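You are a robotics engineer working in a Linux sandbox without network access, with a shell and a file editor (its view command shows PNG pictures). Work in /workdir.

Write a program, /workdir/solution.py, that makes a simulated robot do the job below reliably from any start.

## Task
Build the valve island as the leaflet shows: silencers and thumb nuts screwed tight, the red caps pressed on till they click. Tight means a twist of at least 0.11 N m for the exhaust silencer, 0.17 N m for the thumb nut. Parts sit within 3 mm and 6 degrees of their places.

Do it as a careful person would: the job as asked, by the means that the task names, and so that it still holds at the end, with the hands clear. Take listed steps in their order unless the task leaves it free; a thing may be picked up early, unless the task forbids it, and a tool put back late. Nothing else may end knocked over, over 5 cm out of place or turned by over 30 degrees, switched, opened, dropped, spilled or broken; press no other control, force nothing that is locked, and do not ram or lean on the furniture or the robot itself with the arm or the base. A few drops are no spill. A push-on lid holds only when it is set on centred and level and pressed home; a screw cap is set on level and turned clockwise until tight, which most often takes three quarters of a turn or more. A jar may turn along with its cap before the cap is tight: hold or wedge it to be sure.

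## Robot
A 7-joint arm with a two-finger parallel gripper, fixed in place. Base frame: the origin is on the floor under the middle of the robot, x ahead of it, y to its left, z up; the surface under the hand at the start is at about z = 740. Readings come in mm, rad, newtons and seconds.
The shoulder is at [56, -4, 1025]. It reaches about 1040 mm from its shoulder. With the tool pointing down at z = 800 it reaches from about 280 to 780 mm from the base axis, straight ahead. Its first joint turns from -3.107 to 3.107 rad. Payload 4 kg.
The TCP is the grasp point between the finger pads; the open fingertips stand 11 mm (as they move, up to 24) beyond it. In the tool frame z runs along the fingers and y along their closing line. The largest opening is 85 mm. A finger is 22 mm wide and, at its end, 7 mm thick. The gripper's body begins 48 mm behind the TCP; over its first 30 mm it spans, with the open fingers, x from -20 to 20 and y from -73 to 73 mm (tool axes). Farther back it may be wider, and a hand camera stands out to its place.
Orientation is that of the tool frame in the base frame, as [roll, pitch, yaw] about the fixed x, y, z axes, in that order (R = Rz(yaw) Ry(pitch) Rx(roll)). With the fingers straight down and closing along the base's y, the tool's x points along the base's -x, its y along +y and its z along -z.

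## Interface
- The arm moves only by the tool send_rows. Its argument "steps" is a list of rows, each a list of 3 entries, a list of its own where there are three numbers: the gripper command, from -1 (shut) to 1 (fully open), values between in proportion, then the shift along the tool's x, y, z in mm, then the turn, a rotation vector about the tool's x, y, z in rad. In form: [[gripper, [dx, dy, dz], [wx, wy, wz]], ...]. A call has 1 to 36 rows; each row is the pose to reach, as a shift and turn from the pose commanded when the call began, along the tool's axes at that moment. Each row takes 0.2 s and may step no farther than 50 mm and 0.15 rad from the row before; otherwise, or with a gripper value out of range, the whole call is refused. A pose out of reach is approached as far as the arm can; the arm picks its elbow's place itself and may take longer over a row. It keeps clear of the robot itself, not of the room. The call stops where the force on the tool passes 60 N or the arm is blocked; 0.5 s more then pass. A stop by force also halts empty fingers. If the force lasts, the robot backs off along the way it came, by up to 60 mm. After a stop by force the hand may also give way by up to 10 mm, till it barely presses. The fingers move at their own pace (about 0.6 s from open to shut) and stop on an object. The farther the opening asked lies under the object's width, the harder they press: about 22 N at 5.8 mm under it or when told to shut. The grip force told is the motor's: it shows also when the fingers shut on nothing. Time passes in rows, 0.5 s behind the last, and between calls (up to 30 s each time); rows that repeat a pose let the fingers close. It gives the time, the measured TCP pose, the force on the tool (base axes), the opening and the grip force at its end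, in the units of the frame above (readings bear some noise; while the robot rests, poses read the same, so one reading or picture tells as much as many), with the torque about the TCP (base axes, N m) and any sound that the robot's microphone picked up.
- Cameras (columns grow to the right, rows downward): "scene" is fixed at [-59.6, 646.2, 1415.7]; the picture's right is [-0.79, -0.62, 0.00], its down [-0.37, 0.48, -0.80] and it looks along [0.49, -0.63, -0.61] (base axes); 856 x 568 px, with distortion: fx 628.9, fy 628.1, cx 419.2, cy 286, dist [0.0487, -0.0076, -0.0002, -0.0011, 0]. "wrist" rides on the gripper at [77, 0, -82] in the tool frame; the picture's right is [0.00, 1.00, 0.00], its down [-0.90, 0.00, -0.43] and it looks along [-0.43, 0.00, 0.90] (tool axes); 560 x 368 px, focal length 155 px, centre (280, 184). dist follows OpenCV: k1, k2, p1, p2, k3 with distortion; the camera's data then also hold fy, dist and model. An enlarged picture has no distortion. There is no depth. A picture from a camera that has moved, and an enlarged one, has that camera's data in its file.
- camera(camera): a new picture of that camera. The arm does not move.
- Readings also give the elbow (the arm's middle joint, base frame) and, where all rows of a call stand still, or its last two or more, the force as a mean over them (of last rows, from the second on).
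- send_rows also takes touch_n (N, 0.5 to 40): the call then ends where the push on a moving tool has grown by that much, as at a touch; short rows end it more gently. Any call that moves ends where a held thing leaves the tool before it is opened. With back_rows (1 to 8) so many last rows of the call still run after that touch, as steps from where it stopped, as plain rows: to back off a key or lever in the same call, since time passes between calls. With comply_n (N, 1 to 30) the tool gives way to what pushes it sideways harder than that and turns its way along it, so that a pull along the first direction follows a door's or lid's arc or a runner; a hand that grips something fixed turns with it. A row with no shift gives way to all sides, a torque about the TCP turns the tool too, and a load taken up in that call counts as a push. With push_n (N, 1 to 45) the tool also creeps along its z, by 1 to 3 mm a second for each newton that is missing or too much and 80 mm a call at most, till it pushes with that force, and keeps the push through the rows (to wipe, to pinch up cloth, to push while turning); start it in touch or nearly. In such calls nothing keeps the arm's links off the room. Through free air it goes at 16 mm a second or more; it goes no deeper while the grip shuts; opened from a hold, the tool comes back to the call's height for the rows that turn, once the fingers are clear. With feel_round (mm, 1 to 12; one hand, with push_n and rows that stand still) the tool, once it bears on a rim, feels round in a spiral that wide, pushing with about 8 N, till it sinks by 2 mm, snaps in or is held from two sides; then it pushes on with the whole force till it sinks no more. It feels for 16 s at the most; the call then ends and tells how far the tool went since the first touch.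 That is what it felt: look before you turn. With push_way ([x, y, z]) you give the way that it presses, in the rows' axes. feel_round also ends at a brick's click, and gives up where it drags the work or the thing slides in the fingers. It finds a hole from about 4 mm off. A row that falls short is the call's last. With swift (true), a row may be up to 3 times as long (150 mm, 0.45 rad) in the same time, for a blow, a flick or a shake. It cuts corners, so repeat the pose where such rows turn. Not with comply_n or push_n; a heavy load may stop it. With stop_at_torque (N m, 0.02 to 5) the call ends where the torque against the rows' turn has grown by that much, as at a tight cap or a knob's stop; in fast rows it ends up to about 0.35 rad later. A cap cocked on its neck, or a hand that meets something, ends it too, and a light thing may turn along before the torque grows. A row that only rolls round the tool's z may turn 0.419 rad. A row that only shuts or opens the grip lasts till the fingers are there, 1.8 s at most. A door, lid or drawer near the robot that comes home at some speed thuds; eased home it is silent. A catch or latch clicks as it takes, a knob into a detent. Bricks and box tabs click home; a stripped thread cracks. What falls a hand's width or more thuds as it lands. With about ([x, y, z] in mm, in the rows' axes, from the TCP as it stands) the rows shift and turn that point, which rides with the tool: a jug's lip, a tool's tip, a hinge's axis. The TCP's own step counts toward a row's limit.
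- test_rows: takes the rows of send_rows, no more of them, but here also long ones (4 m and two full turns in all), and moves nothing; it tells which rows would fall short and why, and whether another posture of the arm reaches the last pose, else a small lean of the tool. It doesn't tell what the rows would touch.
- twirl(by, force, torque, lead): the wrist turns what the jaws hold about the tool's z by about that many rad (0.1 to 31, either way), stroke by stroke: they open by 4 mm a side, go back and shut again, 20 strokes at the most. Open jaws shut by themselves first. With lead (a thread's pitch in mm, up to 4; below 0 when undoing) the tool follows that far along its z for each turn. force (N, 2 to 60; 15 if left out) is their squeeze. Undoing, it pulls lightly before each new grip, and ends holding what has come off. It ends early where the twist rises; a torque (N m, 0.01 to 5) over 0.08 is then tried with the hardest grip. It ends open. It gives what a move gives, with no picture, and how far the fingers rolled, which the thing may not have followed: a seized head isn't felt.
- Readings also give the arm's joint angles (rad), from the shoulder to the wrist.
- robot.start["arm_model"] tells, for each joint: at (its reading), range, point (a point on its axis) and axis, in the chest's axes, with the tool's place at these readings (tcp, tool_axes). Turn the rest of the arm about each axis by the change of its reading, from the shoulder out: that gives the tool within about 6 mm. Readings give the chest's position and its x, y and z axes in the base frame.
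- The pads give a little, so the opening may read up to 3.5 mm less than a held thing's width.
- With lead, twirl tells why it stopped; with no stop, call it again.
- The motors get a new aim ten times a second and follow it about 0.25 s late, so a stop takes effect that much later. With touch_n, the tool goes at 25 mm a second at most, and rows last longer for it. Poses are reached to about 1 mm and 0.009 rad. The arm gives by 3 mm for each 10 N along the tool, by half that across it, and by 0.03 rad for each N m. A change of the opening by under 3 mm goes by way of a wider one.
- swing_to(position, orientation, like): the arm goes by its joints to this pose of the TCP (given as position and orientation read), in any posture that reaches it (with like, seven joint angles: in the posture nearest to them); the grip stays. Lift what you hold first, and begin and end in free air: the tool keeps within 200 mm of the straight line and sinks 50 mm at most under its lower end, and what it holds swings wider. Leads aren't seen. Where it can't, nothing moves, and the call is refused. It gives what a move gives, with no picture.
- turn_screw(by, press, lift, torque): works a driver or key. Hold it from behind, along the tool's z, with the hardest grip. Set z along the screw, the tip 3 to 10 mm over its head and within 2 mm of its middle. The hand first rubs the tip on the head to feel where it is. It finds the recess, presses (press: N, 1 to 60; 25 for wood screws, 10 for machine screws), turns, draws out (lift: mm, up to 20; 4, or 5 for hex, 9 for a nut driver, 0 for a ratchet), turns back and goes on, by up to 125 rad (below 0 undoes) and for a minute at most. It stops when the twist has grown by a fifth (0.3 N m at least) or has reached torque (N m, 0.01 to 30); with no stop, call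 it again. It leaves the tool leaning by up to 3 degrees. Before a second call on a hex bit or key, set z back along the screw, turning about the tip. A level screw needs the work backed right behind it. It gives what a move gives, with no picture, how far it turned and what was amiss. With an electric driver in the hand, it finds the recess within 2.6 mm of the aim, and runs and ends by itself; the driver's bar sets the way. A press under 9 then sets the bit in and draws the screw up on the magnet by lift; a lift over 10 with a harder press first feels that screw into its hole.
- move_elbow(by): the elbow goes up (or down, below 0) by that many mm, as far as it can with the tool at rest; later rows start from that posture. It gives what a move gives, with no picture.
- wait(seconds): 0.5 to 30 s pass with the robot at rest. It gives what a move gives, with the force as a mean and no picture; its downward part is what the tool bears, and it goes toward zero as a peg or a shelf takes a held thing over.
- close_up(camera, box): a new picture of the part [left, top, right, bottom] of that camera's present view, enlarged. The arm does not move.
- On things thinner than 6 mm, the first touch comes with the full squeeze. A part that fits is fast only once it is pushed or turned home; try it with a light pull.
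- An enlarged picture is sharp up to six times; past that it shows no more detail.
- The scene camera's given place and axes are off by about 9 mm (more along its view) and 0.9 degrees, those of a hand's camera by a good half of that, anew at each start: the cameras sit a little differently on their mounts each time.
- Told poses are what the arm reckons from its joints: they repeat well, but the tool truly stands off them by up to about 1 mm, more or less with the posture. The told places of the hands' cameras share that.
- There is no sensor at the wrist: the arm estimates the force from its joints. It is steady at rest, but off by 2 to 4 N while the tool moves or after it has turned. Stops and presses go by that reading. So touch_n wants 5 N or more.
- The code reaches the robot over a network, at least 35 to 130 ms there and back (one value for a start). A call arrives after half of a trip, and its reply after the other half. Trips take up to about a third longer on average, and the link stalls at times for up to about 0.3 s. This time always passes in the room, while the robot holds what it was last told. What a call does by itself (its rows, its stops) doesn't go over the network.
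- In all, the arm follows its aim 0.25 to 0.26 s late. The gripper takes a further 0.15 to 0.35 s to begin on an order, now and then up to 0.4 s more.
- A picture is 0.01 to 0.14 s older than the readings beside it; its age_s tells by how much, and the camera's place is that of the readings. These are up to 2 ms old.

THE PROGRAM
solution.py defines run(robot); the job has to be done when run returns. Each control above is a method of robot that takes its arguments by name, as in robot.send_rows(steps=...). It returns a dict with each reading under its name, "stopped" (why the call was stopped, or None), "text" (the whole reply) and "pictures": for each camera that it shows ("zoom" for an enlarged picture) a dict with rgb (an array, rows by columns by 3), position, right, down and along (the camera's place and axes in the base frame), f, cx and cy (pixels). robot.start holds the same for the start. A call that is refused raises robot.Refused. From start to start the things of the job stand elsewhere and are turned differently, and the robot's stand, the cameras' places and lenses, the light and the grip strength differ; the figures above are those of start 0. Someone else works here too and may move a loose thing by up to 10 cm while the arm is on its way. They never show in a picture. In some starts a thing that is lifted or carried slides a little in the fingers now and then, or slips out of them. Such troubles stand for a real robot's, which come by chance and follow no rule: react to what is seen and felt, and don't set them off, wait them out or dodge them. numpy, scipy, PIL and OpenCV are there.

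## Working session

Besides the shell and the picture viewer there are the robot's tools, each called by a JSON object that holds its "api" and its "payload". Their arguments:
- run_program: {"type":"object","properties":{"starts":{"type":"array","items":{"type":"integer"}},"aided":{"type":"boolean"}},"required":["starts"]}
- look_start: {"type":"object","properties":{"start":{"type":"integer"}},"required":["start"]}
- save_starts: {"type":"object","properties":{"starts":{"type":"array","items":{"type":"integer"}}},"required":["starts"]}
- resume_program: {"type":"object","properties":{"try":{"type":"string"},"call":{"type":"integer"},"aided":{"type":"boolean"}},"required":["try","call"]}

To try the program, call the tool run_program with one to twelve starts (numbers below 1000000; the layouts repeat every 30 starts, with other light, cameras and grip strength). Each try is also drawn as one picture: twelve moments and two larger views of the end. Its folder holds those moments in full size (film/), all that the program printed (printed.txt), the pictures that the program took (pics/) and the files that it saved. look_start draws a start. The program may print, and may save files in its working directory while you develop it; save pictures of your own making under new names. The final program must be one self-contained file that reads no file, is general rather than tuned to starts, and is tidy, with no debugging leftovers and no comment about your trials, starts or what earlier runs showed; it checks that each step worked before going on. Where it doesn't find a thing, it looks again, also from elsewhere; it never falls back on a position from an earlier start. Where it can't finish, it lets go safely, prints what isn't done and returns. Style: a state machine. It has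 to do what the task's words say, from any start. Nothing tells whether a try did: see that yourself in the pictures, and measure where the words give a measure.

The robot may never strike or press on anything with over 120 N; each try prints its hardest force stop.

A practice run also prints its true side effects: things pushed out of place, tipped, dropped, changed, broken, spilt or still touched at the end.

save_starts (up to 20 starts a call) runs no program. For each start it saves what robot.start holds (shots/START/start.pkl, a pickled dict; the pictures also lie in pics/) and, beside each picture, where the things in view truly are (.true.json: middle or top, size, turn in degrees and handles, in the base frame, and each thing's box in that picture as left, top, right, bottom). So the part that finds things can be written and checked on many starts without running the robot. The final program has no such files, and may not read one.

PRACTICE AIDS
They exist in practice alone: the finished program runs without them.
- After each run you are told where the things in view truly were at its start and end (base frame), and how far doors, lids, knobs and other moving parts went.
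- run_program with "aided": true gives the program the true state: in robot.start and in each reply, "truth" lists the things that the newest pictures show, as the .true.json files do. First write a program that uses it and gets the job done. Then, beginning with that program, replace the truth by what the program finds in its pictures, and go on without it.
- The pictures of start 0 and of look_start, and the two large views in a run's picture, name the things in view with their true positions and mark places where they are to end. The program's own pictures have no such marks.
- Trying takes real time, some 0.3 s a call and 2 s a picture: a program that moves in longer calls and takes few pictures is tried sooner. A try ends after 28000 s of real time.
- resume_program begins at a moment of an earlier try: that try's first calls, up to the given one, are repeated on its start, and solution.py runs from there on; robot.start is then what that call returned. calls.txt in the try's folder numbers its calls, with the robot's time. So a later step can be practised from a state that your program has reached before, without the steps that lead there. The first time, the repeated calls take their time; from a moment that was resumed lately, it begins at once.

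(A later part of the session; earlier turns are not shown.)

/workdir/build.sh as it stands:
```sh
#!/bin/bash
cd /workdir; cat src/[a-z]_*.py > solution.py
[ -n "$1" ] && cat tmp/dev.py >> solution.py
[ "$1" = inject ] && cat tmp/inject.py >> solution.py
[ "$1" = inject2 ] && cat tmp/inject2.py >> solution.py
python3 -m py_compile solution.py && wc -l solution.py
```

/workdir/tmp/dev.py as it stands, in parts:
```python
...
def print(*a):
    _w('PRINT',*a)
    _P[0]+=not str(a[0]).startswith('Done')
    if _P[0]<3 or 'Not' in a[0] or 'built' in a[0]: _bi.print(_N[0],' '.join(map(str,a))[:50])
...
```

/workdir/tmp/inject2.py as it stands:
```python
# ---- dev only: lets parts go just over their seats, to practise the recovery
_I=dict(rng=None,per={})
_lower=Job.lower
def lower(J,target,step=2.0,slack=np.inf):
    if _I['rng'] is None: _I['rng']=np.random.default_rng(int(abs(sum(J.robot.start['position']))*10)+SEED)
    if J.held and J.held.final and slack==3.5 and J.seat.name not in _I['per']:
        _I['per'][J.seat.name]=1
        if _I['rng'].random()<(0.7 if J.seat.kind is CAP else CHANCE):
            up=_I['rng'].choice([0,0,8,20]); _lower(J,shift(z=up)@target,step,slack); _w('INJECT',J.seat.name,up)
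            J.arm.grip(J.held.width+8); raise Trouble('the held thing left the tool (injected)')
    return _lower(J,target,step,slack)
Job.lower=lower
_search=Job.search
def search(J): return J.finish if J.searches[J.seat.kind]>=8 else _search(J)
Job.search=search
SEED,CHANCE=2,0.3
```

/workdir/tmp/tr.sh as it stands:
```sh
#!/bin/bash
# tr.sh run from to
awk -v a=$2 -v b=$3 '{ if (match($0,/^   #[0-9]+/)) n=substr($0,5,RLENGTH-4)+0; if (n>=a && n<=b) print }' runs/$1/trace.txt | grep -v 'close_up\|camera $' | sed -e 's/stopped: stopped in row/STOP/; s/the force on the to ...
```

{"api": "run_program", "payload": {"starts": [20,21,22,23,24,25,26,27,28,29]}}

```text
start 20: the program ran to its end; ended at 1215 s after 517 calls; force stops 0; side effects: none; picture: runs/031_start20/film.png
truly, at the start (base frame, mm): green air valve middle [598.0, 346.0, 775.0], turned -43.0 degrees; solenoid coil middle [389.0, 128.0, 752.0], turned -147.0 degrees; green air valve middle [442.0, 238.0, 775.0], turned -161.0 degrees; solenoid coil middle [549.0, 69.0, 752.0], turned -85.0 degrees; orange air valve middle [382.0, -11.0, 771.0], turned -166.0 degrees; solenoid coil middle [325.0, 168.0, 752.0], turned -89.0 degrees; orange air valve middle [612.0, -4.0, 771.0], turned -143.0 degrees; solenoid coil middle [502.0, 386.0, 756.0], turned 85.0 degrees; blanking block middle [453.0, -396.0, 754.0], turned 78.0 degrees; clamp bar middle [552.0, -382.0, 760.0], turned -93.0 degrees; coil cap middle [668.0, 110.0, 746.0], turned 95.0 degrees; coil cap middle [481.0, 321.0, 750.0], turned -16.0 degrees; coil cap middle [337.0, 498.0, 746.0], turned -156.0 degrees; coil cap middle [430.0, 497.0, 746.0], turned -146.0 degrees; exhaust silencer middle [662.0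, -163.0, 761.0], turned 28.0 degrees; thumb nut middle [300.0, -449.0, 749.0], turned 95.0 degrees
truly, at the end (base frame, mm): green air valve middle [465.0, -48.0, 802.0], turned -90.0 degrees; solenoid coil middle [478.0, 23.0, 811.0], turned -103.0 degrees; green air valve middle [465.0, 57.0, 802.0], turned -90.0 degrees; solenoid coil middle [478.0, 57.0, 811.0], turned -146.0 degrees; orange air valve middle [465.0, 22.0, 802.0], turned -90.0 degrees; solenoid coil middle [478.0, -48.0, 811.0], turned -165.0 degrees; orange air valve middle [465.0, -83.0, 802.0], turned -90.0 degrees; solenoid coil middle [478.0, -83.0, 811.0], turned 100.0 degrees; blanking block middle [465.0, -13.0, 785.0], turned 90.0 degrees; clamp bar middle [451.0, -13.0, 803.0], turned -90.0 degrees; coil cap middle [478.0, 57.0, 831.0], turned 77.0 degrees; coil cap middle [478.0, 22.0, 831.0], turned 13.0 degrees; coil cap middle [478.0, -83.0, 831.0], turned 85.0 degrees; coil cap middle [478.0, -48.0, 831.0], turned 154.0 degrees; exhaust silencer middle [473.0, 127.0, 784.0], turned 44.0 degrees; thumb nut middle [450.0, -114.0, 816.0], turned 167.0 degrees
The valve island is built.

start 21: the program ran to its end; ended at 1216 s after 520 calls; force stops 0; side effects: none; picture: runs/031_start21/film.png
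truly, at the start (base frame, mm): green air valve middle [399.0, 478.0, 771.0], turned 109.0 degrees; solenoid coil middle [222.0, 550.0, 756.0], turned 41.0 degrees; green air valve middle [250.0, 644.0, 775.0], turned -133.0 degrees; solenoid coil middle [312.0, 693.0, 752.0], turned -172.0 degrees; orange air valve middle [59.0, 629.0, 771.0], turned -33.0 degrees; solenoid coil middle [284.0, 463.0, 756.0], turned 152.0 degrees; orange air valve middle [355.0, 227.0, 771.0], turned -107.0 degrees; solenoid coil middle [474.0, 436.0, 752.0], turned -127.0 degrees; blanking block middle [758.0, 46.0, 754.0], turned 139.0 degrees; clamp bar middle [698.0, 247.0, 760.0], turned -35.0 degrees; coil cap middle [99.0, 369.0, 746.0], turned -18.0 degrees; coil cap middle [455.0, 649.0, 746.0], turned 142.0 degrees; coil cap middle [228.0, 451.0, 750.0], turned -176.0 degrees; coil cap middle [570.0, 360.0, 746.0], turned 63.0 degrees; exhaust silencer middle [389.0, 110.0, 761.0], turned -164.0 degrees; thumb nut middle [487.0, 127.0, 749.0], turned -28.0 degrees
truly, at the end (base frame, mm): green air valve middle [394.0, 333.0, 802.0], turned -45.0 degrees; solenoid coil middle [478.0, 269.0, 811.0], turned -34.0 degrees; green air valve middle [469.0, 259.0, 802.0], turned -45.0 degrees; solenoid coil middle [503.0, 243.0, 811.0], turned 113.0 degrees; orange air valve middle [493.0, 235.0, 802.0], turned -45.0 degrees; solenoid coil middle [428.0, 318.0, 811.0], turned -13.0 degrees; orange air valve middle [419.0, 309.0, 802.0], turned -45.0 degrees; solenoid coil middle [404.0, 342.0, 811.0], turned -172.0 degrees; blanking block middle [444.0, 283.0, 785.0], turned 135.0 degrees; clamp bar middle [434.0, 273.0, 803.0], turned -45.0 degrees; coil cap middle [503.0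, 244.0, 831.0], turned -123.0 degrees; coil cap middle [478.0, 269.0, 831.0], turned 112.0 degrees; coil cap middle [428.0, 318.0, 831.0], turned 94.0 degrees; coil cap middle [403.0, 343.0, 831.0], turned 78.0 degrees; exhaust silencer middle [351.0, 389.0, 784.0], turned -114.0 degrees; thumb nut middle [362.0, 345.0, 816.0], turned -83.0 degrees
The valve island is built.

start 22: the program ran to its end; ended at 1350 s after 576 calls; force stops 0; side effects: none; picture: runs/031_start22/film.png
truly, at the start (base frame, mm): green air valve middle [87.0, 577.0, 771.0], turned -96.0 degrees; solenoid coil middle [170.0, 522.0, 756.0], turned 112.0 degrees; green air valve middle [345.0, 194.0, 771.0], turned -123.0 degrees; solenoid coil middle [339.0, 572.0, 756.0], turned -148.0 degrees; orange air valve middle [132.0, 640.0, 771.0], turned 114.0 degrees; solenoid coil middle [126.0, 353.0, 752.0], turned -69.0 degrees; orange air valve middle [183.0, 273.0, 750.0], turned -169.0 degrees; solenoid coil middle [482.0, 410.0, 752.0], turned -19.0 degrees; blanking block middle [509.0, 56.0, 754.0], turned -107.0 degrees; clamp bar middle [779.0, 82.0, 760.0], turned -53.0 degrees; coil cap middle [251.0, 398.0, 750.0], turned -167.0 degrees; coil cap middle [272.0, 425.0, 750.0], turned 40.0 degrees; coil cap middle [414.0, 408.0, 746.0], turned -28.0 degrees; coil cap middle [563.0, 371.0, 746.0], turned -84.0 degrees; exhaust silencer middle [445.0, 112.0, 761.0], turned 69.0 degrees; thumb nut middle [650.0, 225.0, 749.0], turned 19.0 degrees
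truly, at the end (base frame, mm): green air valve middle [504.0, 224.0, 802.0], turned -45.0 degrees; solenoid coil middle [538.0, 209.0, 811.0], turned -94.0 degrees; green air valve middle [429.0, 298.0, 802.0], turned -45.0 degrees; solenoid coil middle [464.0, 282.0, 811.0], turned 136.0 degrees; orange air valve middle [455.0, 273.0, 802.0], turned -45.0 degrees; solenoid coil middle [513.0, 232.0, 811.0], turned -144.0 degrees; orange air valve middle [529.0, 199.0, 802.0], turned -45.0 degrees; solenoid coil middle [439.0, 307.0, 811.0], turned -139.0 degrees; blanking block middle [479.0, 248.0, 785.0], turned 135.0 degrees; clamp bar middle [470.0, 238.0, 803.0], turned 135.0 degrees; coil cap middle [538.0, 208.0, 831.0], turned 118.0 degrees; coil cap middle [513.0, 233.0, 831.0], turned 24.0 degrees; coil cap middle [439.0, 307.0, 831.0], turned -28.0 degrees; coil cap middle [464.0, 282.0, 831.0], turned -129.0 degrees; exhaust silencer middle [386.0, 353.0, 784.0], turned 11.0 degrees; thumb nut middle [398.0, 309.0, 816.0], turned -57.0 degrees
carry: stopped in row 10: the held thing left the tool; the commanded pose is now the measured one
The valve island is built.

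start 23: the program ran to its end; ended at 1608 s after 643 calls; force stops 0; side effects: none; picture: runs/031_start23/film.png
truly, at the start (base frame, mm): green air valve middle [124.0, 583.0, 775.0], turned -37.0 degrees; solenoid coil middle [152.0, 543.0, 756.0], turned 38.0 degrees; green air valve middle [392.0, 233.0, 771.0], turned -69.0 degrees; solenoid coil middle [217.0, 329.0, 752.0], turned 126.0 degrees; orange air valve middle [303.0, 263.0, 771.0], turned -152.0 degrees; solenoid coil middle [321.0, 322.0, 752.0], turned 58.0 degrees; orange air valve middle [591.0, 370.0, 771.0], turned -99.0 degrees; solenoid coil middle [240.0, 774.0, 752.0], turned 56.0 degrees; blanking block middle [675.0, -40.0, 754.0], turned 131.0 degrees; clamp bar middle [803.0, 229.0, 760.0], turned -26.0 degrees; coil cap middle [187.0, 684.0, 750.0], turned 23.0 degrees; coil cap middle [430.0, 481.0, 746.0], turned -23.0 degrees; coil cap middle [292.0, 414.0, 746.0], turned -59.0 degrees; coil cap middle [468.0, 507.0, 746.0], turned 112.0 degrees; exhaust silencer middle [641.0, 321.0, 761.0], turned 24.0 degrees; thumb nut middle [691.0, 182.0, 749.0], turned 42.0 degrees
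truly, at the end (base frame, mm): green air valve middle [505.0, 295.0, 802.0], turned -45.0 degrees; solenoid coil middle [464.0, 354.0, 811.0], turned -142.0 degrees; green air valve middle [430.0, 369.0, 802.0], turned -45.0 degrees; solenoid coil middle [439.0, 378.0, 811.0], turned 65.0 degrees; orange air valve middle [529.0, 270.0, 802.0], turned -45.0 degrees; solenoid coil middle [538.0, 280.0, 811.0], turned -82.0 degrees; orange air valve middle [455.0, 344.0, 802.0], turned -45.0 degrees; solenoid coil middle [515.0, 304.0, 811.0], turned -11.0 degrees; blanking block middle [480.0, 320.0, 785.0], turned 135.0 degrees; clamp bar middle [470.0, 310.0, 803.0], turned 135.0 degrees; coil cap middle [538.0, 279.0, 831.0], turned -68.0 degrees; coil cap middle [439.0, 378.0, 831.0], turned -23.0 degrees; coil cap middle [514.0, 304.0, 831.0], turned -75.0 degrees; coil cap middle [464.0, 354.0, 831.0], turned 52.0 degrees; exhaust silencer middle [386.0, 424.0, 784.0], turned 59.0 degrees; thumb nut middle [541.0, 238.0, 816.0], turned 76.0 degrees
carry: stopped in row 7: the held thing left the tool; the commanded pose is now the measured one
The valve island is built.

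start 24: the program ran to its end; ended at 1387 s after 629 calls; force stops 0; side effects: none; picture: runs/031_start24/film.png
truly, at the start (base frame, mm): green air valve middle [249.0, 378.0, 771.0], turned 24.0 degrees; solenoid coil middle [428.0, 704.0, 752.0], turned -5.0 degrees; green air valve middle [120.0, 420.0, 771.0], turned -23.0 degrees; solenoid coil middle [195.0, 813.0, 752.0], turned 72.0 degrees; orange air valve middle [428.0, 263.0, 771.0], turned 38.0 degrees; solenoid coil middle [222.0, 659.0, 756.0], turned -86.0 degrees; orange air valve middle [100.0, 543.0, 775.0], turned 46.0 degrees; solenoid coil middle [492.0, 406.0, 752.0], turned -93.0 degrees; blanking block middle [779.0, 58.0, 754.0], turned -3.0 degrees; clamp bar middle [716.0, 281.0, 760.0], turned -56.0 degrees; coil cap middle [144.0, 677.0, 750.0], turned -100.0 degrees; coil cap middle [35.0, 718.0, 746.0], turned -147.0 degrees; coil cap middle [260.0, 496.0, 750.0], turned -117.0 degrees; coil cap middle [72.0, 610.0, 750.0], turned -109.0 degrees; exhaust silencer middle [828.0, 4.0, 761.0], turned 78.0 degrees; thumb nut middle [454.0, 108.0, 749.0], turned 41.0 degrees
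truly, at the end (base frame, mm): green air valve middle [395.0, 405.0, 802.0], turned -45.0 degrees; solenoid coil middle [429.0, 390.0, 811.0], turned 40.0 degrees; green air valve middle [469.0, 330.0, 802.0], turned -45.0 degrees; solenoid coil middle [503.0, 315.0, 811.0], turned 97.0 degrees; orange air valve middle [420.0, 380.0, 802.0], turned -45.0 degrees; solenoid coil middle [479.0, 340.0, 811.0], turned -161.0 degrees; orange air valve middle [494.0, 306.0, 802.0], turned -45.0 degrees; solenoid coil middle [405.0, 414.0, 811.0], turned -138.0 degrees; blanking block middle [444.0, 355.0, 785.0], turned -45.0 degrees; clamp bar middle [434.0, 346.0, 803.0], turned -45.0 degrees; coil cap middle [429.0, 389.0, 831.0], turned -132.0 degrees; coil cap middle [503.0, 315.0, 831.0], turned 89.0 degrees; coil cap middle [404.0, 414.0, 831.0], turned -146.0 degrees; coil cap middle [479.0, 339.0, 831.0], turned -153.0 degrees; exhaust silencer middle [548.0, 261.0, 784.0], turned 70.0 degrees; thumb nut middle [363.0, 417.0, 816.0], turned 26.0 degrees
set_down: stopped in row 9: the held thing left the tool; the commanded pose is now the measured one
grip: the red cap is not between the fingers
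The valve island is built.

start 25: the program ran to its end; ended at 1250 s after 552 calls; force stops 0; side effects: none; picture: runs/031_start25/film.png
truly, at the start (base frame, mm): green air valve middle [231.0, 265.0, 771.0], turned 93.0 degrees; solenoid coil middle [178.0, 698.0, 752.0], turned 43.0 degrees; green air valve middle [357.0, 257.0, 771.0], turned 23.0 degrees; solenoid coil middle [-37.0, 501.0, 752.0], turned 121.0 degrees; orange air valve middle [190.0, 611.0, 775.0], turned 39.0 degrees; solenoid coil middle [203.0, 500.0, 756.0], turned 160.0 degrees; orange air valve middle [115.0, 533.0, 775.0], turned 173.0 degrees; solenoid coil middle [227.0, 428.0, 756.0], turned -51.0 degrees; blanking block middle [604.0, -81.0, 754.0], turned -109.0 degrees; clamp bar middle [718.0, 93.0, 760.0], turned -26.0 degrees; coil cap middle [376.0, 662.0, 746.0], turned 43.0 degrees; coil cap middle [-6.0, 562.0, 746.0], turned 31.0 degrees; coil cap middle [451.0, 489.0, 746.0], turned 128.0 degrees; coil cap middle [480.0, 394.0, 746.0], turned -63.0 degrees; exhaust silencer middle [400.0, 179.0, 761.0], turned 101.0 degrees; thumb nut middle [782.0, 197.0, 749.0], turned -93.0 degrees
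truly, at the end (base frame, mm): green air valve middle [469.0, 260.0, 802.0], turned -45.0 degrees; solenoid coil middle [479.0, 269.0, 811.0], turned -32.0 degrees; green air valve middle [395.0, 334.0, 802.0], turned -45.0 degrees; solenoid coil middle [503.0, 244.0, 811.0], turned -29.0 degrees; orange air valve middle [494.0, 235.0, 802.0], turned -45.0 degrees; solenoid coil middle [429.0, 318.0, 811.0], turned 71.0 degrees; orange air valve middle [420.0, 309.0, 802.0], turned -45.0 degrees; solenoid coil middle [404.0, 343.0, 811.0], turned 160.0 degrees; blanking block middle [444.0, 284.0, 785.0], turned 135.0 degrees; clamp bar middle [434.0, 275.0, 803.0], turned -45.0 degrees; coil cap middle [478.0, 269.0, 831.0], turned 14.0 degrees; coil cap middle [503.0, 244.0, 831.0], turned -75.0 degrees; coil cap middle [429.0, 318.0, 831.0], turned 68.0 degrees; coil cap middle [404.0, 343.0, 831.0], turned -63.0 degrees; exhaust silencer middle [549.0, 191.0, 784.0], turned 87.0 degrees; thumb nut middle [506.0, 203.0, 816.0], turned -46.0 degrees
The valve island is built.

start 26: the program ran to its end; ended at 1265 s after 535 calls; force stops 0; side effects: none; picture: runs/031_start26/film.png
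truly, at the start (base frame, mm): green air valve middle [425.0, 484.0, 771.0], turned -73.0 degrees; solenoid coil middle [858.0, 344.0, 752.0], turned 148.0 degrees; green air valve middle [592.0, 333.0, 775.0], turned 129.0 degrees; solenoid coil middle [646.0, 44.0, 752.0], turned 134.0 degrees; orange air valve middle [421.0, 115.0, 771.0], turned -101.0 degrees; solenoid coil middle [401.0, 339.0, 752.0], turned 36.0 degrees; orange air valve middle [382.0, -58.0, 771.0], turned -14.0 degrees; solenoid coil middle [385.0, 225.0, 752.0], turned 144.0 degrees; blanking block middle [437.0, -385.0, 754.0], turned 86.0 degrees; clamp bar middle [616.0, -316.0, 760.0], turned -66.0 degrees; coil cap middle [663.0, 495.0, 746.0], turned 44.0 degrees; coil cap middle [472.0, 397.0, 750.0], turned -28.0 degrees; coil cap middle [556.0, 495.0, 746.0], turned 83.0 degrees; coil cap middle [717.0, 162.0, 746.0], turned -24.0 degrees; exhaust silencer middle [428.0, -160.0, 761.0], turned 75.0 degrees; thumb nut middle [521.0, -514.0, 749.0], turned -61.0 degrees
truly, at the end (base frame, mm): green air valve middle [565.0, -48.0, 802.0], turned -90.0 degrees; solenoid coil middle [579.0, -84.0, 811.0], turned 133.0 degrees; green air valve middle [565.0, 56.0, 802.0], turned -90.0 degrees; solenoid coil middle [579.0, 56.0, 811.0], turned 89.0 degrees; orange air valve middle [565.0, 21.0, 802.0], turned -90.0 degrees; solenoid coil middle [579.0, -48.0, 811.0], turned -24.0 degrees; orange air valve middle [565.0, -84.0, 802.0], turned -90.0 degrees; solenoid coil middle [579.0, 21.0, 811.0], turned 174.0 degrees; blanking block middle [565.0, -13.0, 785.0], turned 90.0 degrees; clamp bar middle [551.0, -13.0, 803.0], turned -90.0 degrees; coil cap middle [578.0, -84.0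, 831.0], turned -76.0 degrees; coil cap middle [578.0, 21.0, 831.0], turned -12.0 degrees; coil cap middle [578.0, -48.0, 831.0], turned 38.0 degrees; coil cap middle [578.0, 56.0, 831.0], turned -39.0 degrees; exhaust silencer middle [573.0, 127.0, 784.0], turned 124.0 degrees; thumb nut middle [551.0, -114.0, 816.0], turned 8.0 degrees
The valve island is built.

start 27: the program ran to its end; ended at 1232 s after 511 calls; force stops 0; side effects: none; picture: runs/031_start27/film.png
truly, at the start (base frame, mm): green air valve middle [366.0, 497.0, 771.0], turned 124.0 degrees; solenoid coil middle [567.0, 479.0, 752.0], turned 136.0 degrees; green air valve middle [391.0, 425.0, 775.0], turned -106.0 degrees; solenoid coil middle [324.0, 126.0, 752.0], turned 105.0 degrees; orange air valve middle [521.0, 404.0, 775.0], turned -36.0 degrees; solenoid coil middle [641.0, 147.0, 752.0], turned -89.0 degrees; orange air valve middle [650.0, 36.0, 771.0], turned -116.0 degrees; solenoid coil middle [328.0, -6.0, 752.0], turned 79.0 degrees; blanking block middle [278.0, -37.0, 754.0], turned 15.0 degrees; clamp bar middle [457.0, -350.0, 760.0], turned -79.0 degrees; coil cap middle [601.0, 387.0, 750.0], turned 111.0 degrees; coil cap middle [437.0, 313.0, 750.0], turned -56.0 degrees; coil cap middle [663.0, 411.0, 746.0], turned -24.0 degrees; coil cap middle [391.0, 180.0, 746.0], turned 113.0 degrees; exhaust silencer middle [591.0, -67.0, 761.0], turned -129.0 degrees; thumb nut middle [519.0, -208.0, 749.0], turned 81.0 degrees
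truly, at the end (base frame, mm): green air valve middle [465.0, -47.0, 802.0], turned -90.0 degrees; solenoid coil middle [478.0, -82.0, 811.0], turned 151.0 degrees; green air valve middle [465.0, 57.0, 802.0], turned -90.0 degrees; solenoid coil middle [478.0, 22.0, 811.0], turned 135.0 degrees; orange air valve middle [465.0, -83.0, 802.0], turned -90.0 degrees; solenoid coil middle [478.0, -47.0, 811.0], turned -149.0 degrees; orange air valve middle [465.0, 22.0, 802.0], turned -90.0 degrees; solenoid coil middle [478.0, 57.0, 811.0], turned 34.0 degrees; blanking block middle [464.0, -12.0, 785.0], turned -90.0 degrees; clamp bar middle [451.0, -13.0, 803.0], turned -90.0 degrees; coil cap middle [478.0, -47.0, 831.0], turned 66.0 degrees; coil cap middle [478.0, 22.0, 831.0], turned -41.0 degrees; coil cap middle [478.0, -83.0, 831.0], turned -69.0 degrees; coil cap middle [478.0, 57.0, 831.0], turned 38.0 degrees; exhaust silencer middle [473.0, 127.0, 784.0], turned -111.0 degrees; thumb nut middle [451.0, -114.0, 816.0], turned 111.0 degrees
The valve island is built.

start 28: the program ran to its end; ended at 1481 s after 619 calls; force stops 0; side effects: none; picture: runs/031_start28/film.png
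truly, at the start (base frame, mm): green air valve middle [189.0, 303.0, 771.0], turned -146.0 degrees; solenoid coil middle [407.0, 648.0, 752.0], turned 178.0 degrees; green air valve middle [329.0, 206.0, 771.0], turned -140.0 degrees; solenoid coil middle [223.0, 600.0, 756.0], turned -34.0 degrees; orange air valve middle [282.0, 295.0, 771.0], turned -81.0 degrees; solenoid coil middle [39.0, 541.0, 752.0], turned 167.0 degrees; orange air valve middle [170.0, 489.0, 775.0], turned -2.0 degrees; solenoid coil middle [534.0, 341.0, 752.0], turned -26.0 degrees; blanking block middle [575.0, 287.0, 754.0], turned -84.0 degrees; clamp bar middle [784.0, 87.0, 760.0], turned -17.0 degrees; coil cap middle [477.0, 362.0, 746.0], turned 137.0 degrees; coil cap middle [477.0, 513.0, 746.0], turned 39.0 degrees; coil cap middle [529.0, 402.0, 746.0], turned -44.0 degrees; coil cap middle [249.0, 406.0, 750.0], turned 19.0 degrees; exhaust silencer middle [684.0, -1.0, 761.0], turned -105.0 degrees; thumb nut middle [324.0, 133.0, 749.0], turned 52.0 degrees
truly, at the end (base frame, mm): green air valve middle [504.0, 224.0, 802.0], turned -45.0 degrees; solenoid coil middle [464.0, 283.0, 811.0], turned 89.0 degrees; green air valve middle [429.0, 298.0, 802.0], turned -45.0 degrees; solenoid coil middle [514.0, 233.0, 811.0], turned -109.0 degrees; orange air valve middle [454.0, 274.0, 802.0], turned -45.0 degrees; solenoid coil middle [538.0, 208.0, 811.0], turned 32.0 degrees; orange air valve middle [529.0, 199.0, 802.0], turned -45.0 degrees; solenoid coil middle [439.0, 308.0, 811.0], turned -71.0 degrees; blanking block middle [479.0, 249.0, 785.0], turned 135.0 degrees; clamp bar middle [470.0, 238.0, 803.0], turned -45.0 degrees; coil cap middle [439.0,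 307.0, 831.0], turned 137.0 degrees; coil cap middle [513.0, 233.0, 831.0], turned 39.0 degrees; coil cap middle [464.0, 283.0, 831.0], turned -104.0 degrees; coil cap middle [538.0, 208.0, 831.0], turned -56.0 degrees; exhaust silencer middle [584.0, 156.0, 784.0], turned -87.0 degrees; thumb nut middle [398.0, 310.0, 816.0], turned 1.0 degrees
grip: the coil is not between the fingers
The valve island is built.

start 29: the program ran to its end; ended at 246 s after 96 calls; force stops 0; side effects: none; picture: runs/031_start29/film.png
truly, at the start (base frame, mm): green air valve middle [313.0, 84.0, 771.0], turned 113.0 degrees; solenoid coil middle [663.0, 355.0, 752.0], turned -134.0 degrees; green air valve middle [305.0, 494.0, 771.0], turned -76.0 degrees; solenoid coil middle [435.0, 425.0, 756.0], turned 125.0 degrees; orange air valve middle [693.0, 267.0, 771.0], turned -110.0 degrees; solenoid coil middle [291.0, 235.0, 752.0], turned 145.0 degrees; orange air valve middle [613.0, 133.0, 771.0], turned -27.0 degrees; solenoid coil middle [608.0, -66.0, 752.0], turned -106.0 degrees; blanking block middle [471.0, -382.0, 754.0], turned 12.0 degrees; clamp bar middle [552.0, -349.0, 760.0], turned -79.0 degrees; coil cap middle [520.0, 343.0, 750.0], turned 14.0 degrees; coil cap middle [270.0, 391.0, 746.0], turned -103.0 degrees; coil cap middle [574.0, 422.0, 750.0], turned 32.0 degrees; coil cap middle [591.0, 378.0, 750.0], turned -15.0 degrees; exhaust silencer middle [637.0, -2.0, 761.0], turned 155.0 degrees; thumb nut middle [725.0, -245.0, 749.0], turned -71.0 degrees
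truly, at the end (base frame, mm): green air valve middle [313.0, 84.0, 771.0], turned 113.0 degrees; solenoid coil middle [663.0, 355.0, 752.0], turned -134.0 degrees; green air valve middle [305.0, 494.0, 771.0], turned -76.0 degrees; solenoid coil middle [435.0, 425.0, 756.0], turned 125.0 degrees; orange air valve middle [693.0, 267.0, 771.0], turned -110.0 degrees; solenoid coil middle [291.0, 235.0, 752.0], turned 145.0 degrees; orange air valve middle [613.0, 133.0, 771.0], turned -27.0 degrees; solenoid coil middle [608.0, -66.0, 752.0], turned -106.0 degrees; blanking block middle [471.0, -382.0, 754.0], turned 12.0 degrees; clamp bar middle [552.0, -349.0, 760.0], turned -79.0 degrees; coil cap middle [520.0, 343.0, 750.0], turned 14.0 degrees; coil cap middle [270.0, 391.0, 746.0], turned -103.0 degrees; coil cap middle [574.0, 422.0, 750.0], turned 32.0 degrees; coil cap middle [591.0, 378.0, 750.0], turned -15.0 degrees; exhaust silencer middle [473.0, 127.0, 784.0], turned 175.0 degrees; thumb nut middle [725.0, -245.0, 749.0], turned -71.0 degrees
unload: no place to set the part down
unload: no place to set the part down
unload: no place to set the part down
unload: no place to set the part down
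unload: no place to set the part down
unload: no place to set the part down
unload: no place to set the part down
unload: no place to set the part down
unload: no place to set the part down
Not done: silencer in port 2, green valve in pocket 1, green valve in pocket 4, orange valve in pocket 2, orange valve in pocket 5, blanking block in pocket 3, clamp bar on the studs, thumb nut on stud 1, thumb nut on stud 2, coil on valve 1, coil on valve 2, coil on valve 4, coil on valve 5, red cap on valve 1, red cap on valve 2, red cap on valve 4, red cap on valve 5
```

```bash
cd /workdir && md5sum solution.py && tail -42 runs/031_start29/calls.txt | tr '\n' ';' && ls runs/031_start29 runs/031_start29/pics | tail -22 | tr '\n' ' '
```

```text
ac39618ffd57a90044ec1b8cdd9cb373  solution.py
55 130.4 s send_rows;56 131.8 s send_rows;57 131.9 s close_up;58 136.7 s send_rows;59 140.1 s send_rows;60 141.4 s move_elbow;61 142.6 s send_rows;62 144.2 s send_rows;63 187.1 s twirl;64 188.5 s send_rows;65 190.5 s send_rows;66 191.9 s move_elbow;67 191.9 s close_up;68 196.8 s send_rows;69 197.8 s send_rows;70 197.9 s close_up;71 201.1 s send_rows;72 201.2 s close_up;73 205.7 s send_rows;74 205.8 s close_up;75 209.6 s send_rows;76 209.7 s close_up;77 211.0 s send_rows;78 213.6 s send_rows;79 213.7 s close_up;80 214.9 s send_rows;81 215.1 s close_up;82 221.9 s send_rows;83 224.0 s move_elbow;84 224.1 s close_up;85 226.0 s send_rows;86 227.0 s send_rows;87 228.0 s send_rows;88 229.0 s send_rows;89 230.0 s send_rows;90 231.1 s send_rows;91 232.2 s send_rows;92 233.2 s send_rows;93 241.0 s send_rows;94 242.4 s send_rows;95 243.6 s send_rows;96 245.8 s send_rows;056_zoom.json 056_zoom.png 059_zoom.json 059_zoom.png 069_zoom.json 069_zoom.png 082_zoom.json 082_zoom.png 086_zoom.json 086_zoom.png 088_zoom.json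 088_zoom.png 090_zoom.json 090_zoom.png 093_zoom.json 093_zoom.png 096_zoom.json 096_zoom.png 098_zoom.json 098_zoom.png 102_zoom.json 102_zoom.png 
```

View /workdir/runs/031_start29/film.png

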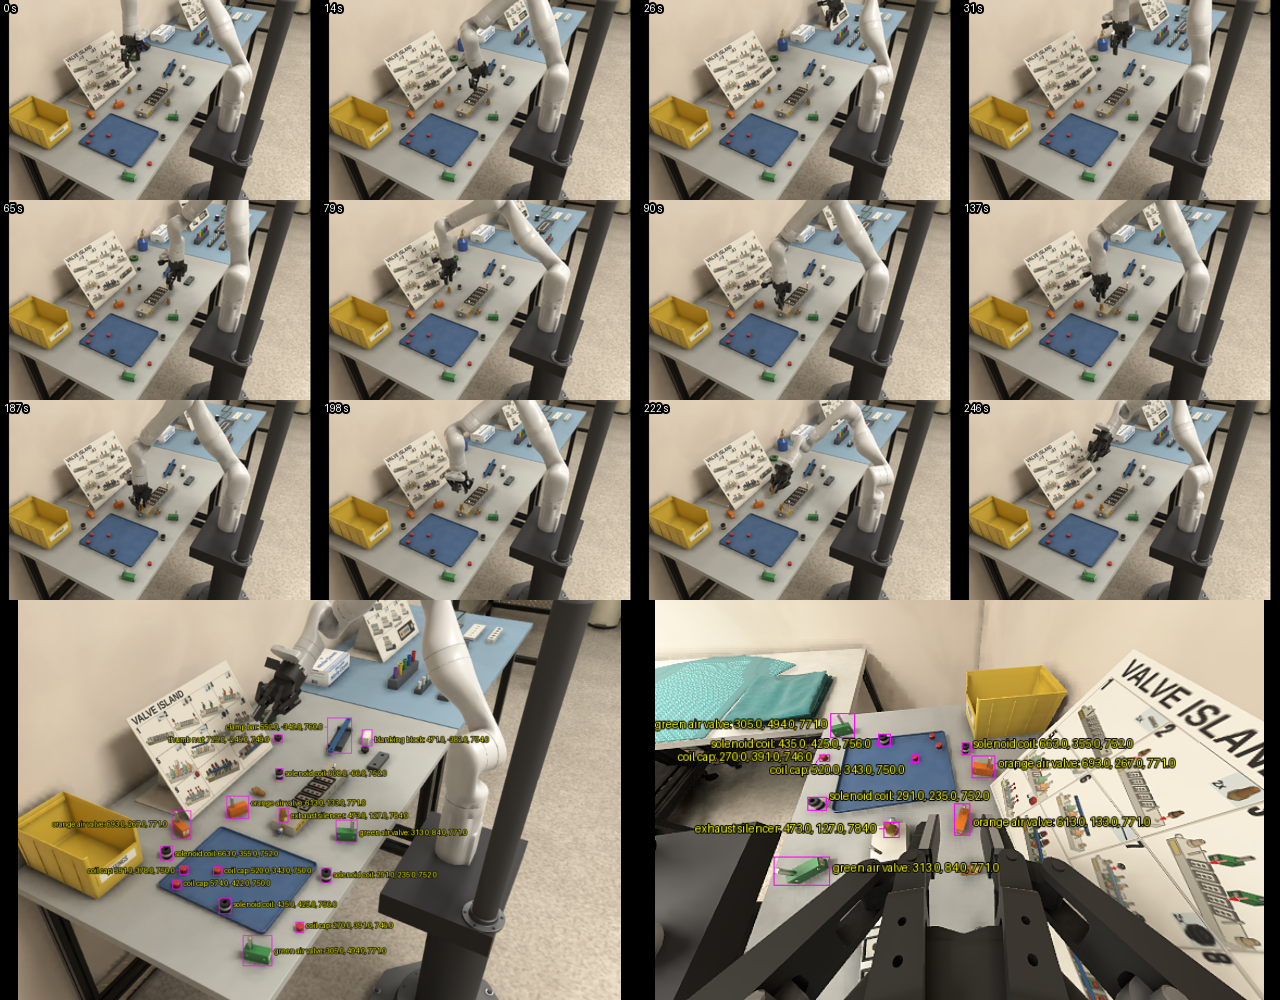

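```bash
cd /workdir && python3 - <<'E'
import cv2,numpy as np,glob
fs=sorted(glob.glob('runs/031_start29/pics/*_zoom.png'))[-7:]
print(fs)
ims=[cv2.resize(cv2.imread(f),(420,276)) for f in fs[-6:]]
cv2.imwrite('tmp/a.png',np.vstack([np.hstack(ims[:3]),np.hstack(ims[3:])]))
E
./build.sh dev
```

```text
['runs/031_start29/pics/086_zoom.png', 'runs/031_start29/pics/088_zoom.png', 'runs/031_start29/pics/090_zoom.png', 'runs/031_start29/pics/093_zoom.png', 'runs/031_start29/pics/096_zoom.png', 'runs/031_start29/pics/098_zoom.png', 'runs/031_start29/pics/102_zoom.png']
2301 solution.py
```

View /workdir/tmp/a.png

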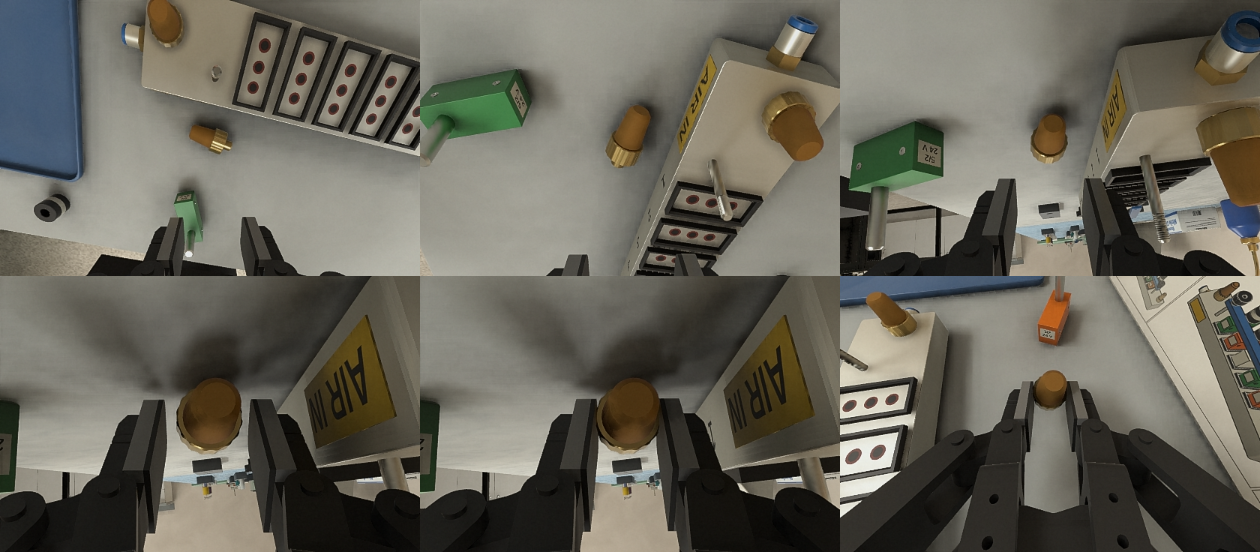

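{"api": "run_program", "payload": {"starts": [29]}}

```text
start 29: the program ran to its end; ended at 1273 s after 535 calls; force stops 0; side effects: none; picture: runs/032_start29/film.png
truly, at the start (base frame, mm): green air valve middle [313.0, 84.0, 771.0], turned 113.0 degrees; solenoid coil middle [663.0, 355.0, 752.0], turned -134.0 degrees; green air valve middle [305.0, 494.0, 771.0], turned -76.0 degrees; solenoid coil middle [435.0, 425.0, 756.0], turned 125.0 degrees; orange air valve middle [693.0, 267.0, 771.0], turned -110.0 degrees; solenoid coil middle [291.0, 235.0, 752.0], turned 145.0 degrees; orange air valve middle [613.0, 133.0, 771.0], turned -27.0 degrees; solenoid coil middle [608.0, -66.0, 752.0], turned -106.0 degrees; blanking block middle [471.0, -382.0, 754.0], turned 12.0 degrees; clamp bar middle [552.0, -349.0, 760.0], turned -79.0 degrees; coil cap middle [520.0, 343.0, 750.0], turned 14.0 degrees; coil cap middle [270.0, 391.0, 746.0], turned -103.0 degrees; coil cap middle [574.0, 422.0, 750.0], turned 32.0 degrees; coil cap middle [591.0, 378.0, 750.0], turned -15.0 degrees; exhaust silencer middle [637.0, -2.0, 761.0], turned 155.0 degrees; thumb nut middle [725.0, -245.0, 749.0], turned -71.0 degrees
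truly, at the end (base frame, mm): green air valve middle [465.0, 57.0, 802.0], turned -90.0 degrees; solenoid coil middle [479.0, -48.0, 811.0], turned -179.0 degrees; green air valve middle [466.0, -48.0, 802.0], turned -90.0 degrees; solenoid coil middle [479.0, -83.0, 811.0], turned 139.0 degrees; orange air valve middle [466.0, -83.0, 802.0], turned -90.0 degrees; solenoid coil middle [479.0, 22.0, 811.0], turned 160.0 degrees; orange air valve middle [465.0, 22.0, 802.0], turned -90.0 degrees; solenoid coil middle [478.0, 57.0, 811.0], turned -151.0 degrees; blanking block middle [465.0, -13.0, 785.0], turned -90.0 degrees; clamp bar middle [452.0, -13.0, 803.0], turned -90.0 degrees; coil cap middle [478.0, 57.0, 831.0], turned -17.0 degrees; coil cap middle [479.0, -83.0, 831.0], turned 137.0 degrees; coil cap middle [479.0, -48.0, 831.0], turned -59.0 degrees; coil cap middle [478.0, 22.0, 831.0], turned 46.0 degrees; exhaust silencer middle [474.0, -153.0, 784.0], turned 159.0 degrees; thumb nut middle [452.0, -114.0, 816.0], turned -6.0 degrees
535 The valve island is built.
```

```bash
cd /workdir && tmp/tr.sh 032_start29 66 100 190; cat runs/031_start29/pics/102_zoom.json; echo; cat runs/031_start29/pics/098_zoom.json; ls runs/031_start29; grep BENCH runs/032_start29/trace.txt
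```

```text
   #66 t196 14  [-10.0,137.1,118.5] gap 32.5 F [0.1,-0.1,1.9] j3 0.11 j7 0.06
decide [silencer in port 2] cpu 33 silencer 0.87 [-10.0,172.0,-31.0]
  GRASP final True open 35 tilt 0 goal [140.0,8.0,-8.0] up 1.0 
pick [silencer in port 2] cpu 33 silencer 0.87 [-10.0,172.0,-31.0]
   #68 t198 4  [-10.6,171.4,61.1] gap 35.3 F [1.1,0.0,1.3] j3 0.10 j7 0.07
search [silencer in port 2] cpu 33 
   #70 t203 17  [-12.4,170.8,159.3] gap 35.3 F [0.4,-1.5,-1.1] j3 -0.32 j7 1.72
inspect [silencer in port 2] cpu 35 silencer(L) 0.94 [-89.0,174.0,-16.0]
   #72 t208 14  [-104.2,139.2,108.0] gap 35.3 F [1.4,0.7,1.5] j3 0.07 j7 0.04
   #74 t212 12  [-125.5,171.2,106.7] gap 35.3 F [-0.1,-0.4,-0.1] j3 -0.11 j7 1.12
decide [silencer in port 2] cpu 36 silencer(L) 0.93 [-89.0,174.0,-16.0]
  GRASP final False open 35 tilt 0 goal [-68.0,115.0,-16.0] up -0.2 
pick [silencer in port 2] cpu 37 silencer(L) 0.93 [-89.0,174.0,-16.0]
   #76 t216 6  [-103.3,174.0,57.1] gap 35.3 F [0.9,-1.1,0.3] j3 -0.27 j7 1.24
   #78 t217 1  [-102.9,174.1,49.1] gap 35.3 F [-0.6,-1.5,1.1] j3 -0.27 j7 1.24
   #79 t220 10 {'touch_n': 7} [-103.4,174.3,2.3] gap 35.3 F [1.7,0.5,-0.9] j3 -0.26 j7 1.22
grip [silencer in port 2] cpu 38 
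   #81 t221 1  [-103.4,174.2,2.1] gap 22.0 F [0.9,1.0,-1.5] j3 -0.26 j7 1.22
  SEEMING silencer [0.03,0.02,-0.08] hold [20.97,2.76,11.01]
set_down [silencer in port 2] cpu 38 
   #83 t227 27  [-54.7,121.8,31.8] gap 22.0 F [2.3,1.3,-1.0] j3 0.36 j7 -0.84
   #84 t228 move_ 0 {'by': 200} [-54.9,122.1,31.5] gap 22.0 F [1.3,1.9,-0.3] j3 0.21 j7 -0.96
  GAUGE silencer [-0.03,-0.02,-0.12] 0.003 mark 0.92
   #86 t230 2  [-55.0,122.6,7.4] gap 22.0 F [1.8,1.3,-0.9] j3 0.20 j7 -0.95
   #87 t232 5 {'touch_n': 7} [-54.5,122.4,1.9] gap 22.0 F [-1.2,-1.1,3.6] j3 0.20 j7 -0.95
   #88 t233 1  [-54.6,122.3,1.9] gap 35.7 F [-0.3,-1.1,0.2] j3 0.20 j7 -0.95
   #89 t234 4  [-55.2,122.5,54.8] gap 35.7 F [0.3,-0.5,0.5] j3 0.22 j7 -0.97
inspect [silencer in port 2] cpu 38 silencer(L) 1.00 [-68.0,115.0,-16.0]
   #90 t237 10  [-47.2,90.4,108.4] gap 35.7 F [0.8,-0.8,1.8] j3 -0.07 j7 -0.04
   #92 t241 12  [-67.7,123.6,106.8] gap 35.7 F [-1.3,-0.5,-1.2] j3 -0.25 j7 0.97
decide [silencer in port 2] cpu 39 silencer(L) 0.95 [-62.0,107.0,-16.0]
  GRASP final False open 35 tilt 45 goal [-50.0,125.0,-31.0] up 1.0 
pick [silencer in port 2] cpu 40 silencer(L) 0.95 [-62.0,107.0,-16.0]
   #94 t247 23  [-8.0,148.8,34.3] gap 35.7 F [-0.9,1.5,-0.1] j3 -0.04 j7 -0.68
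   #96 t248 1  [-11.3,145.8,28.7] gap 35.7 F [-0.5,0.6,2.0] j3 -0.04 j7 -0.67
   #97 t251 10 {'touch_n': 7} [-37.4,126.1,-4.3] gap 35.7 F [-2.1,-0.3,-0.1] j3 -0.05 j7 -0.62
grip [silencer in port 2] cpu 40 
   #99 t252 1  [-37.2,126.2,-4.2] gap 21.3 F [-2.4,-0.3,-0.2] j3 -0.05 j7 -0.62
  SEEMING silencer [-0.43,0.18,1.06] hold [17.41,2.29,27.29]
set_down [silencer in port 2] cpu 40 
{"position": [583.0, -7.3, 905.5], "right": [0.9862, -0.1653, 0.0005], "down": [-0.1419, -0.8477, -0.5111], "along": [0.0849, 0.5041, -0.8595], "f": 248.1, "cx": 278.4, "cy": 120.0, "age_s": 0.035}
{"position": [406.5, 199.6, 769.4], "right": [0.9926, -0.0606, 0.1047], "down": [-0.1186, -0.3201, 0.9399], "along": [-0.0235, -0.9454, -0.325], "f": 463.9, "cx": 274.0, "cy": 125.7, "age_s": 0.043}calls.txt
film
film.png
pics
printed.txt
solution.py
  BENCH [465.5, -13.6, 770.4] leaflet 0.71 [-23.0, 239.0, -31.0]; tray 0.82 [-339.0, 8.0, -31.0]; bin 0.76 [-477.0, 236.0, -31.0]; bar rest 1.00 [336.0, 86.0, -31.0]; blanking block 0.94 [369.0, 6.0, -31.0]; clamp bar 0.94 [336.0, 86.0, -15.0]; coil 0.82 [-248.0, -174.0, -31.0]; coil 0.80 [53.0, 143.0, -31.0]; coil 0.76 [-438.0, -30.0, -27.0]; coil 0.88 [-367.0, 198.0, -31.0]; green valve 0.78 [-97.0, -152.0, -31.0]; green valve 0.86 [-507.0, -160.0, -31.0]; holder 0.83 [267.0, -81.0, -31.0]; orange valve 0.86 [-279.0, 228.0, -31.0]; orange valve 0.90 [-146.0, 148.0, -31.0]; red cap 0.84 [-435.0, 109.0, -27.0]; red cap 0.89 [-391.0, 126.0, -27.0]; red cap 0.89 [-356.0, 55.0, -27.0]; red cap 0.85 [-404.0, -196.0, -31.0]; silencer 0.83 [-2.0, -76.0, -31.0]; silencer 0.79 [-10.0, 172.0, -31.0]; thumb nut 0.87 [303.0, -19.0, -31.0]; thumb nut 0.92 [233.0, 260.0, -31.0]; unknown thing 0.00 [547.0, 436.0, -31.0]; unknown thing 0.00 [486.0, 409.0, -31.0]; unknown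 thing 0.00 [345.0, 346.0, -31.0]; unknown thing 0.00 [341.0, 389.0, -31.0]
```

```bash
cd /workdir && cat src/f_bench.py | sed -n 1,80p; grep -n "def find_in_hand" -B14 -A26 src/e_find.py; grep -n "class Thing" -A34 src/*.py | cut -d- -f3-
```

```text
# ---------------------------------------------------------------- the bench

WORK_AREA = np.array([(-610, -235), (590, 440)])  # searched, about the manifold


class Bench:
    """What is known to be on the bench."""

    def __init__(self, frame):
        self.frame = frame  # on the manifold, with y away from the robot
        self.manifold = Thing(MANIFOLD, frame)
        self.scenery, self.fitted, self.loose = [], [], []

    @property
    def level(self):
        return self.frame[2, 3] - MANIFOLD_HEIGHT

    def things(self, but=None):
        return [thing for thing in (self.manifold, *self.scenery, *self.fitted, *self.loose)
                if thing is not but]

    def parts(self, kind):
        return [thing for thing in self.loose if thing.kind is kind]

    def at(self, x, y, z=0.0):
        """A point given along and across the manifold, and above the bench."""
        return apply(self.frame, (x, y, z - MANIFOLD_HEIGHT))

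    def covers(self, point, margin=0):
        local = apply(inverse(self.frame), point)[:2]
        return np.all(local > WORK_AREA[0] - margin) and np.all(local < WORK_AREA[1] + margin)

    def floor(self, point):
        """The height of the bench or of the tray's floor under a point."""
        return self.level + TRAY_FLOOR * any(
            thing.kind is TRAY and np.all(abs(apply(inverse(thing.place), point)[:2]) < (117, 142))
            for thing in self.scenery)

    def screens(self, but=None):
        """The things whose outlines are known well enough to tell what they hide."""
        return [thing for thing in self.things(but) if thing.kind not in (TRAY, *STRAYS.values())]

    def screened(self, views, point, but=None):
        """The views that show a point, each behind the things that may hide it."""
        near = [thing for thing in self.screens(but)
                if norm(thing.middle - point) < thing.shape.radius + 150]
        return [view.behind(near) for view in views if view.shows(point[None])[0]]

    def find_scenery(self, views):
        """Finds the tray, the bin and the leaflet; True if all are known."""
        yaws = heading(self.frame[:, 0]) + np.radians(np.arange(-24, 25, 4))
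        for kind in (LEAFLET, TRAY, BIN):
            if not any(thing.kind is kind for thing in self.scenery):
                if kind is LEAFLET:
                    points = [self.at(x, y) for x in (-180, 0, 180) for y in (200, 300)]
                else:
                    points = [point for view in views for _, point in blobs(
                        view, self.at(0, 100, 10), 800, {kind.colour: 50}, step=12.0)[:2]
                        if self.covers(point)]
                looks = TRAY_OUTLINE if kind is TRAY else kind
                behind = [view.behind(self.screens()) for view in views]
                thing = find_large(looks, behind, points, yaws, self.level)
                self.scenery += [Thing(kind, thing.place, thing.mark)] if thing else []
        return len(self.scenery) == 3

    def update(self, view, middle, reach):
        """Checks the loose things about a point against a view, and adds new ones."""
        for thing in list(self.loose):
            if (norm(thing.middle[:2] - middle[:2]) < reach and thing.kind is not REST
                    and thing in self.loose):
                self.check(thing, [view])
        self.discover(view, middle, reach)

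    def discover(self, view, middle, reach):
        """Adds the things that a view shows about a point."""
        plane = np.r_[middle[:2], self.level + TRAY_FLOOR + 1]
        for colour, point in blobs(view.behind(self.screens()), plane, reach, BLOB_SIZES):
            if self.covers(point, 30) and view.behind(self.screens()).shows(point[None])[0]:
                self.explain(colour, point, view)

244-    yaws = heading(place[:, 0]) + np.arange(-0.5, 0.5, 0.025)
245-    starts = [spot_manifold(view, place[:3, 3], 120, yaws, 2.0)[1] for view in views] + [
246-        place @ shift(y=y) @ turn(yaw * Z) for y, yaw in product((0, -5, 5), (0, -0.025, 0.025))]
247-    best = max((settle(island, start, views, (3, 2, 1.3, 0.8, 0.4, 0.25)) for start in starts),
248-               key=lambda seen: seen.mark)
249-    return best.place if best.mark > 0.5 else None
250-
251-
252-def fit_in_hand(shape, place, view):
253-    """Fits a held part that is very nearly at a pose."""
254-    return refine(shape, place, [view], (0.6, 0.3, 0.6, 0, 0.01, 0), view.tool[:3, :3],
255-                  (1.0, 0.7, 0.6))
256-
257-
258:def find_in_hand(kind, expected, view):
259-    """The pose of a held part, which may have slid or turned between the pads, or None."""
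260-    axes = view.tool[:3, :3]
261-    place = fit_in_hand(kind.shape, expected, view)
262-    mark = judge(kind, place, view)[0]
263-    if mark > 0.75:
264-        return place
265-    frame = pose(apply(expected, kind.shape.middle), axes)
266-    tries = [nudge(expected, frame, np.array([x, 0, z, 0, angle, 0]))
267-             for x, z, angle in product((-5, 0, 5), (-4, 0, 4, 8), (-0.4, -0.2, 0, 0.2, 0.4))]
268-    fits = [refine(kind.shape, guess, [view], (3, 0.3, 3, 0, 0.15, 0), axes) for guess in tries]
269-    other = fit_in_hand(kind.shape, max(fits, key=lambda fit: judge(kind, fit, view)[0]), view)
270-    if judge(kind, other, view)[0] > max(mark + 0.08, least_mark(kind) + 0.12):
271-        return other
272-    return place if mark > least_mark(kind) else None
273-
274-
275-def find_seated(thing, views):
276-    """A part on its seat as the views show it; it may stand higher or lower than thought."""
277-    spin = 0 if thing.kind.round else 0.02
278-    fits = [refine(thing.shape, shift(z=rise) @ thing.place, views, (0.4, 0.4, 3, 0.02, 0.02, spin))
279-            for rise in (0, -3, 3, 7)]
280-    return max((Thing(thing.kind, fit, marked(thing.kind, fit, views)) for fit in fits),
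281-               key=lambda seen: seen.mark)
282-
283-
src/b_shapes.py:126:class Thing:
    """A kind of thing at a pose, with the mark that it earned when it was seen there."""

    def __init__(self, kind, place, mark=1.0):
        self.kind, self.shape, self.mark = kind, kind.shape, mark
        self.place = max((place @ twin for twin in kind.twins), key=lambda p: round(p[2, 2], 3))

    @property
    def upright(self):
        return self.place[2, 2] > 0.95

    @property
    def middle(self):
        return apply(self.place, self.shape.middle)


STEM = np.array([0.0, 13.0, 62.0])
POCKETS = [-70.0, -35.0, 0.0, 35.0, 70.0]
PORTS = [(-140.0, 8.0), (140.0, 8.0)]
STUDS = [(-101.0, -14.0), (101.0, -14.0)]
STUD_TOP = 44.0
MANIFOLD_HEIGHT = 31.0
POCKET_DEPTH = 6.0
TRAY_FLOOR = 4.0
BAR_REST = 16.0

BODY = box((-10, 10), (-26, 26), (0, 28))
VALVE = Shape(BODY, lathe((4.5, 28), (4.5, 60.8), (3.4, 62), at=STEM[:2], plain=True, sides=16))
GREEN = Kind("green valve", "green", VALVE)
ORANGE = Kind("orange valve", "orange", VALVE)
BLOCK = Kind("blanking block", "bright", Shape(BODY), twins=(X, Y, Z))
SILENCER = Kind("silencer", "bronze", round_=True, shape=Shape(
    lathe((3.8, 0), (4.5, 1), (4.5, 8.4), sides=16), lathe((11.1, 8.4), (11.1, 19.7)),
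    lathe((8.9, 19.7), (7.1, 39.8), (5, 42))))
NUT = Kind("thumb nut", "dark", round_=True, shape=Shape(
```

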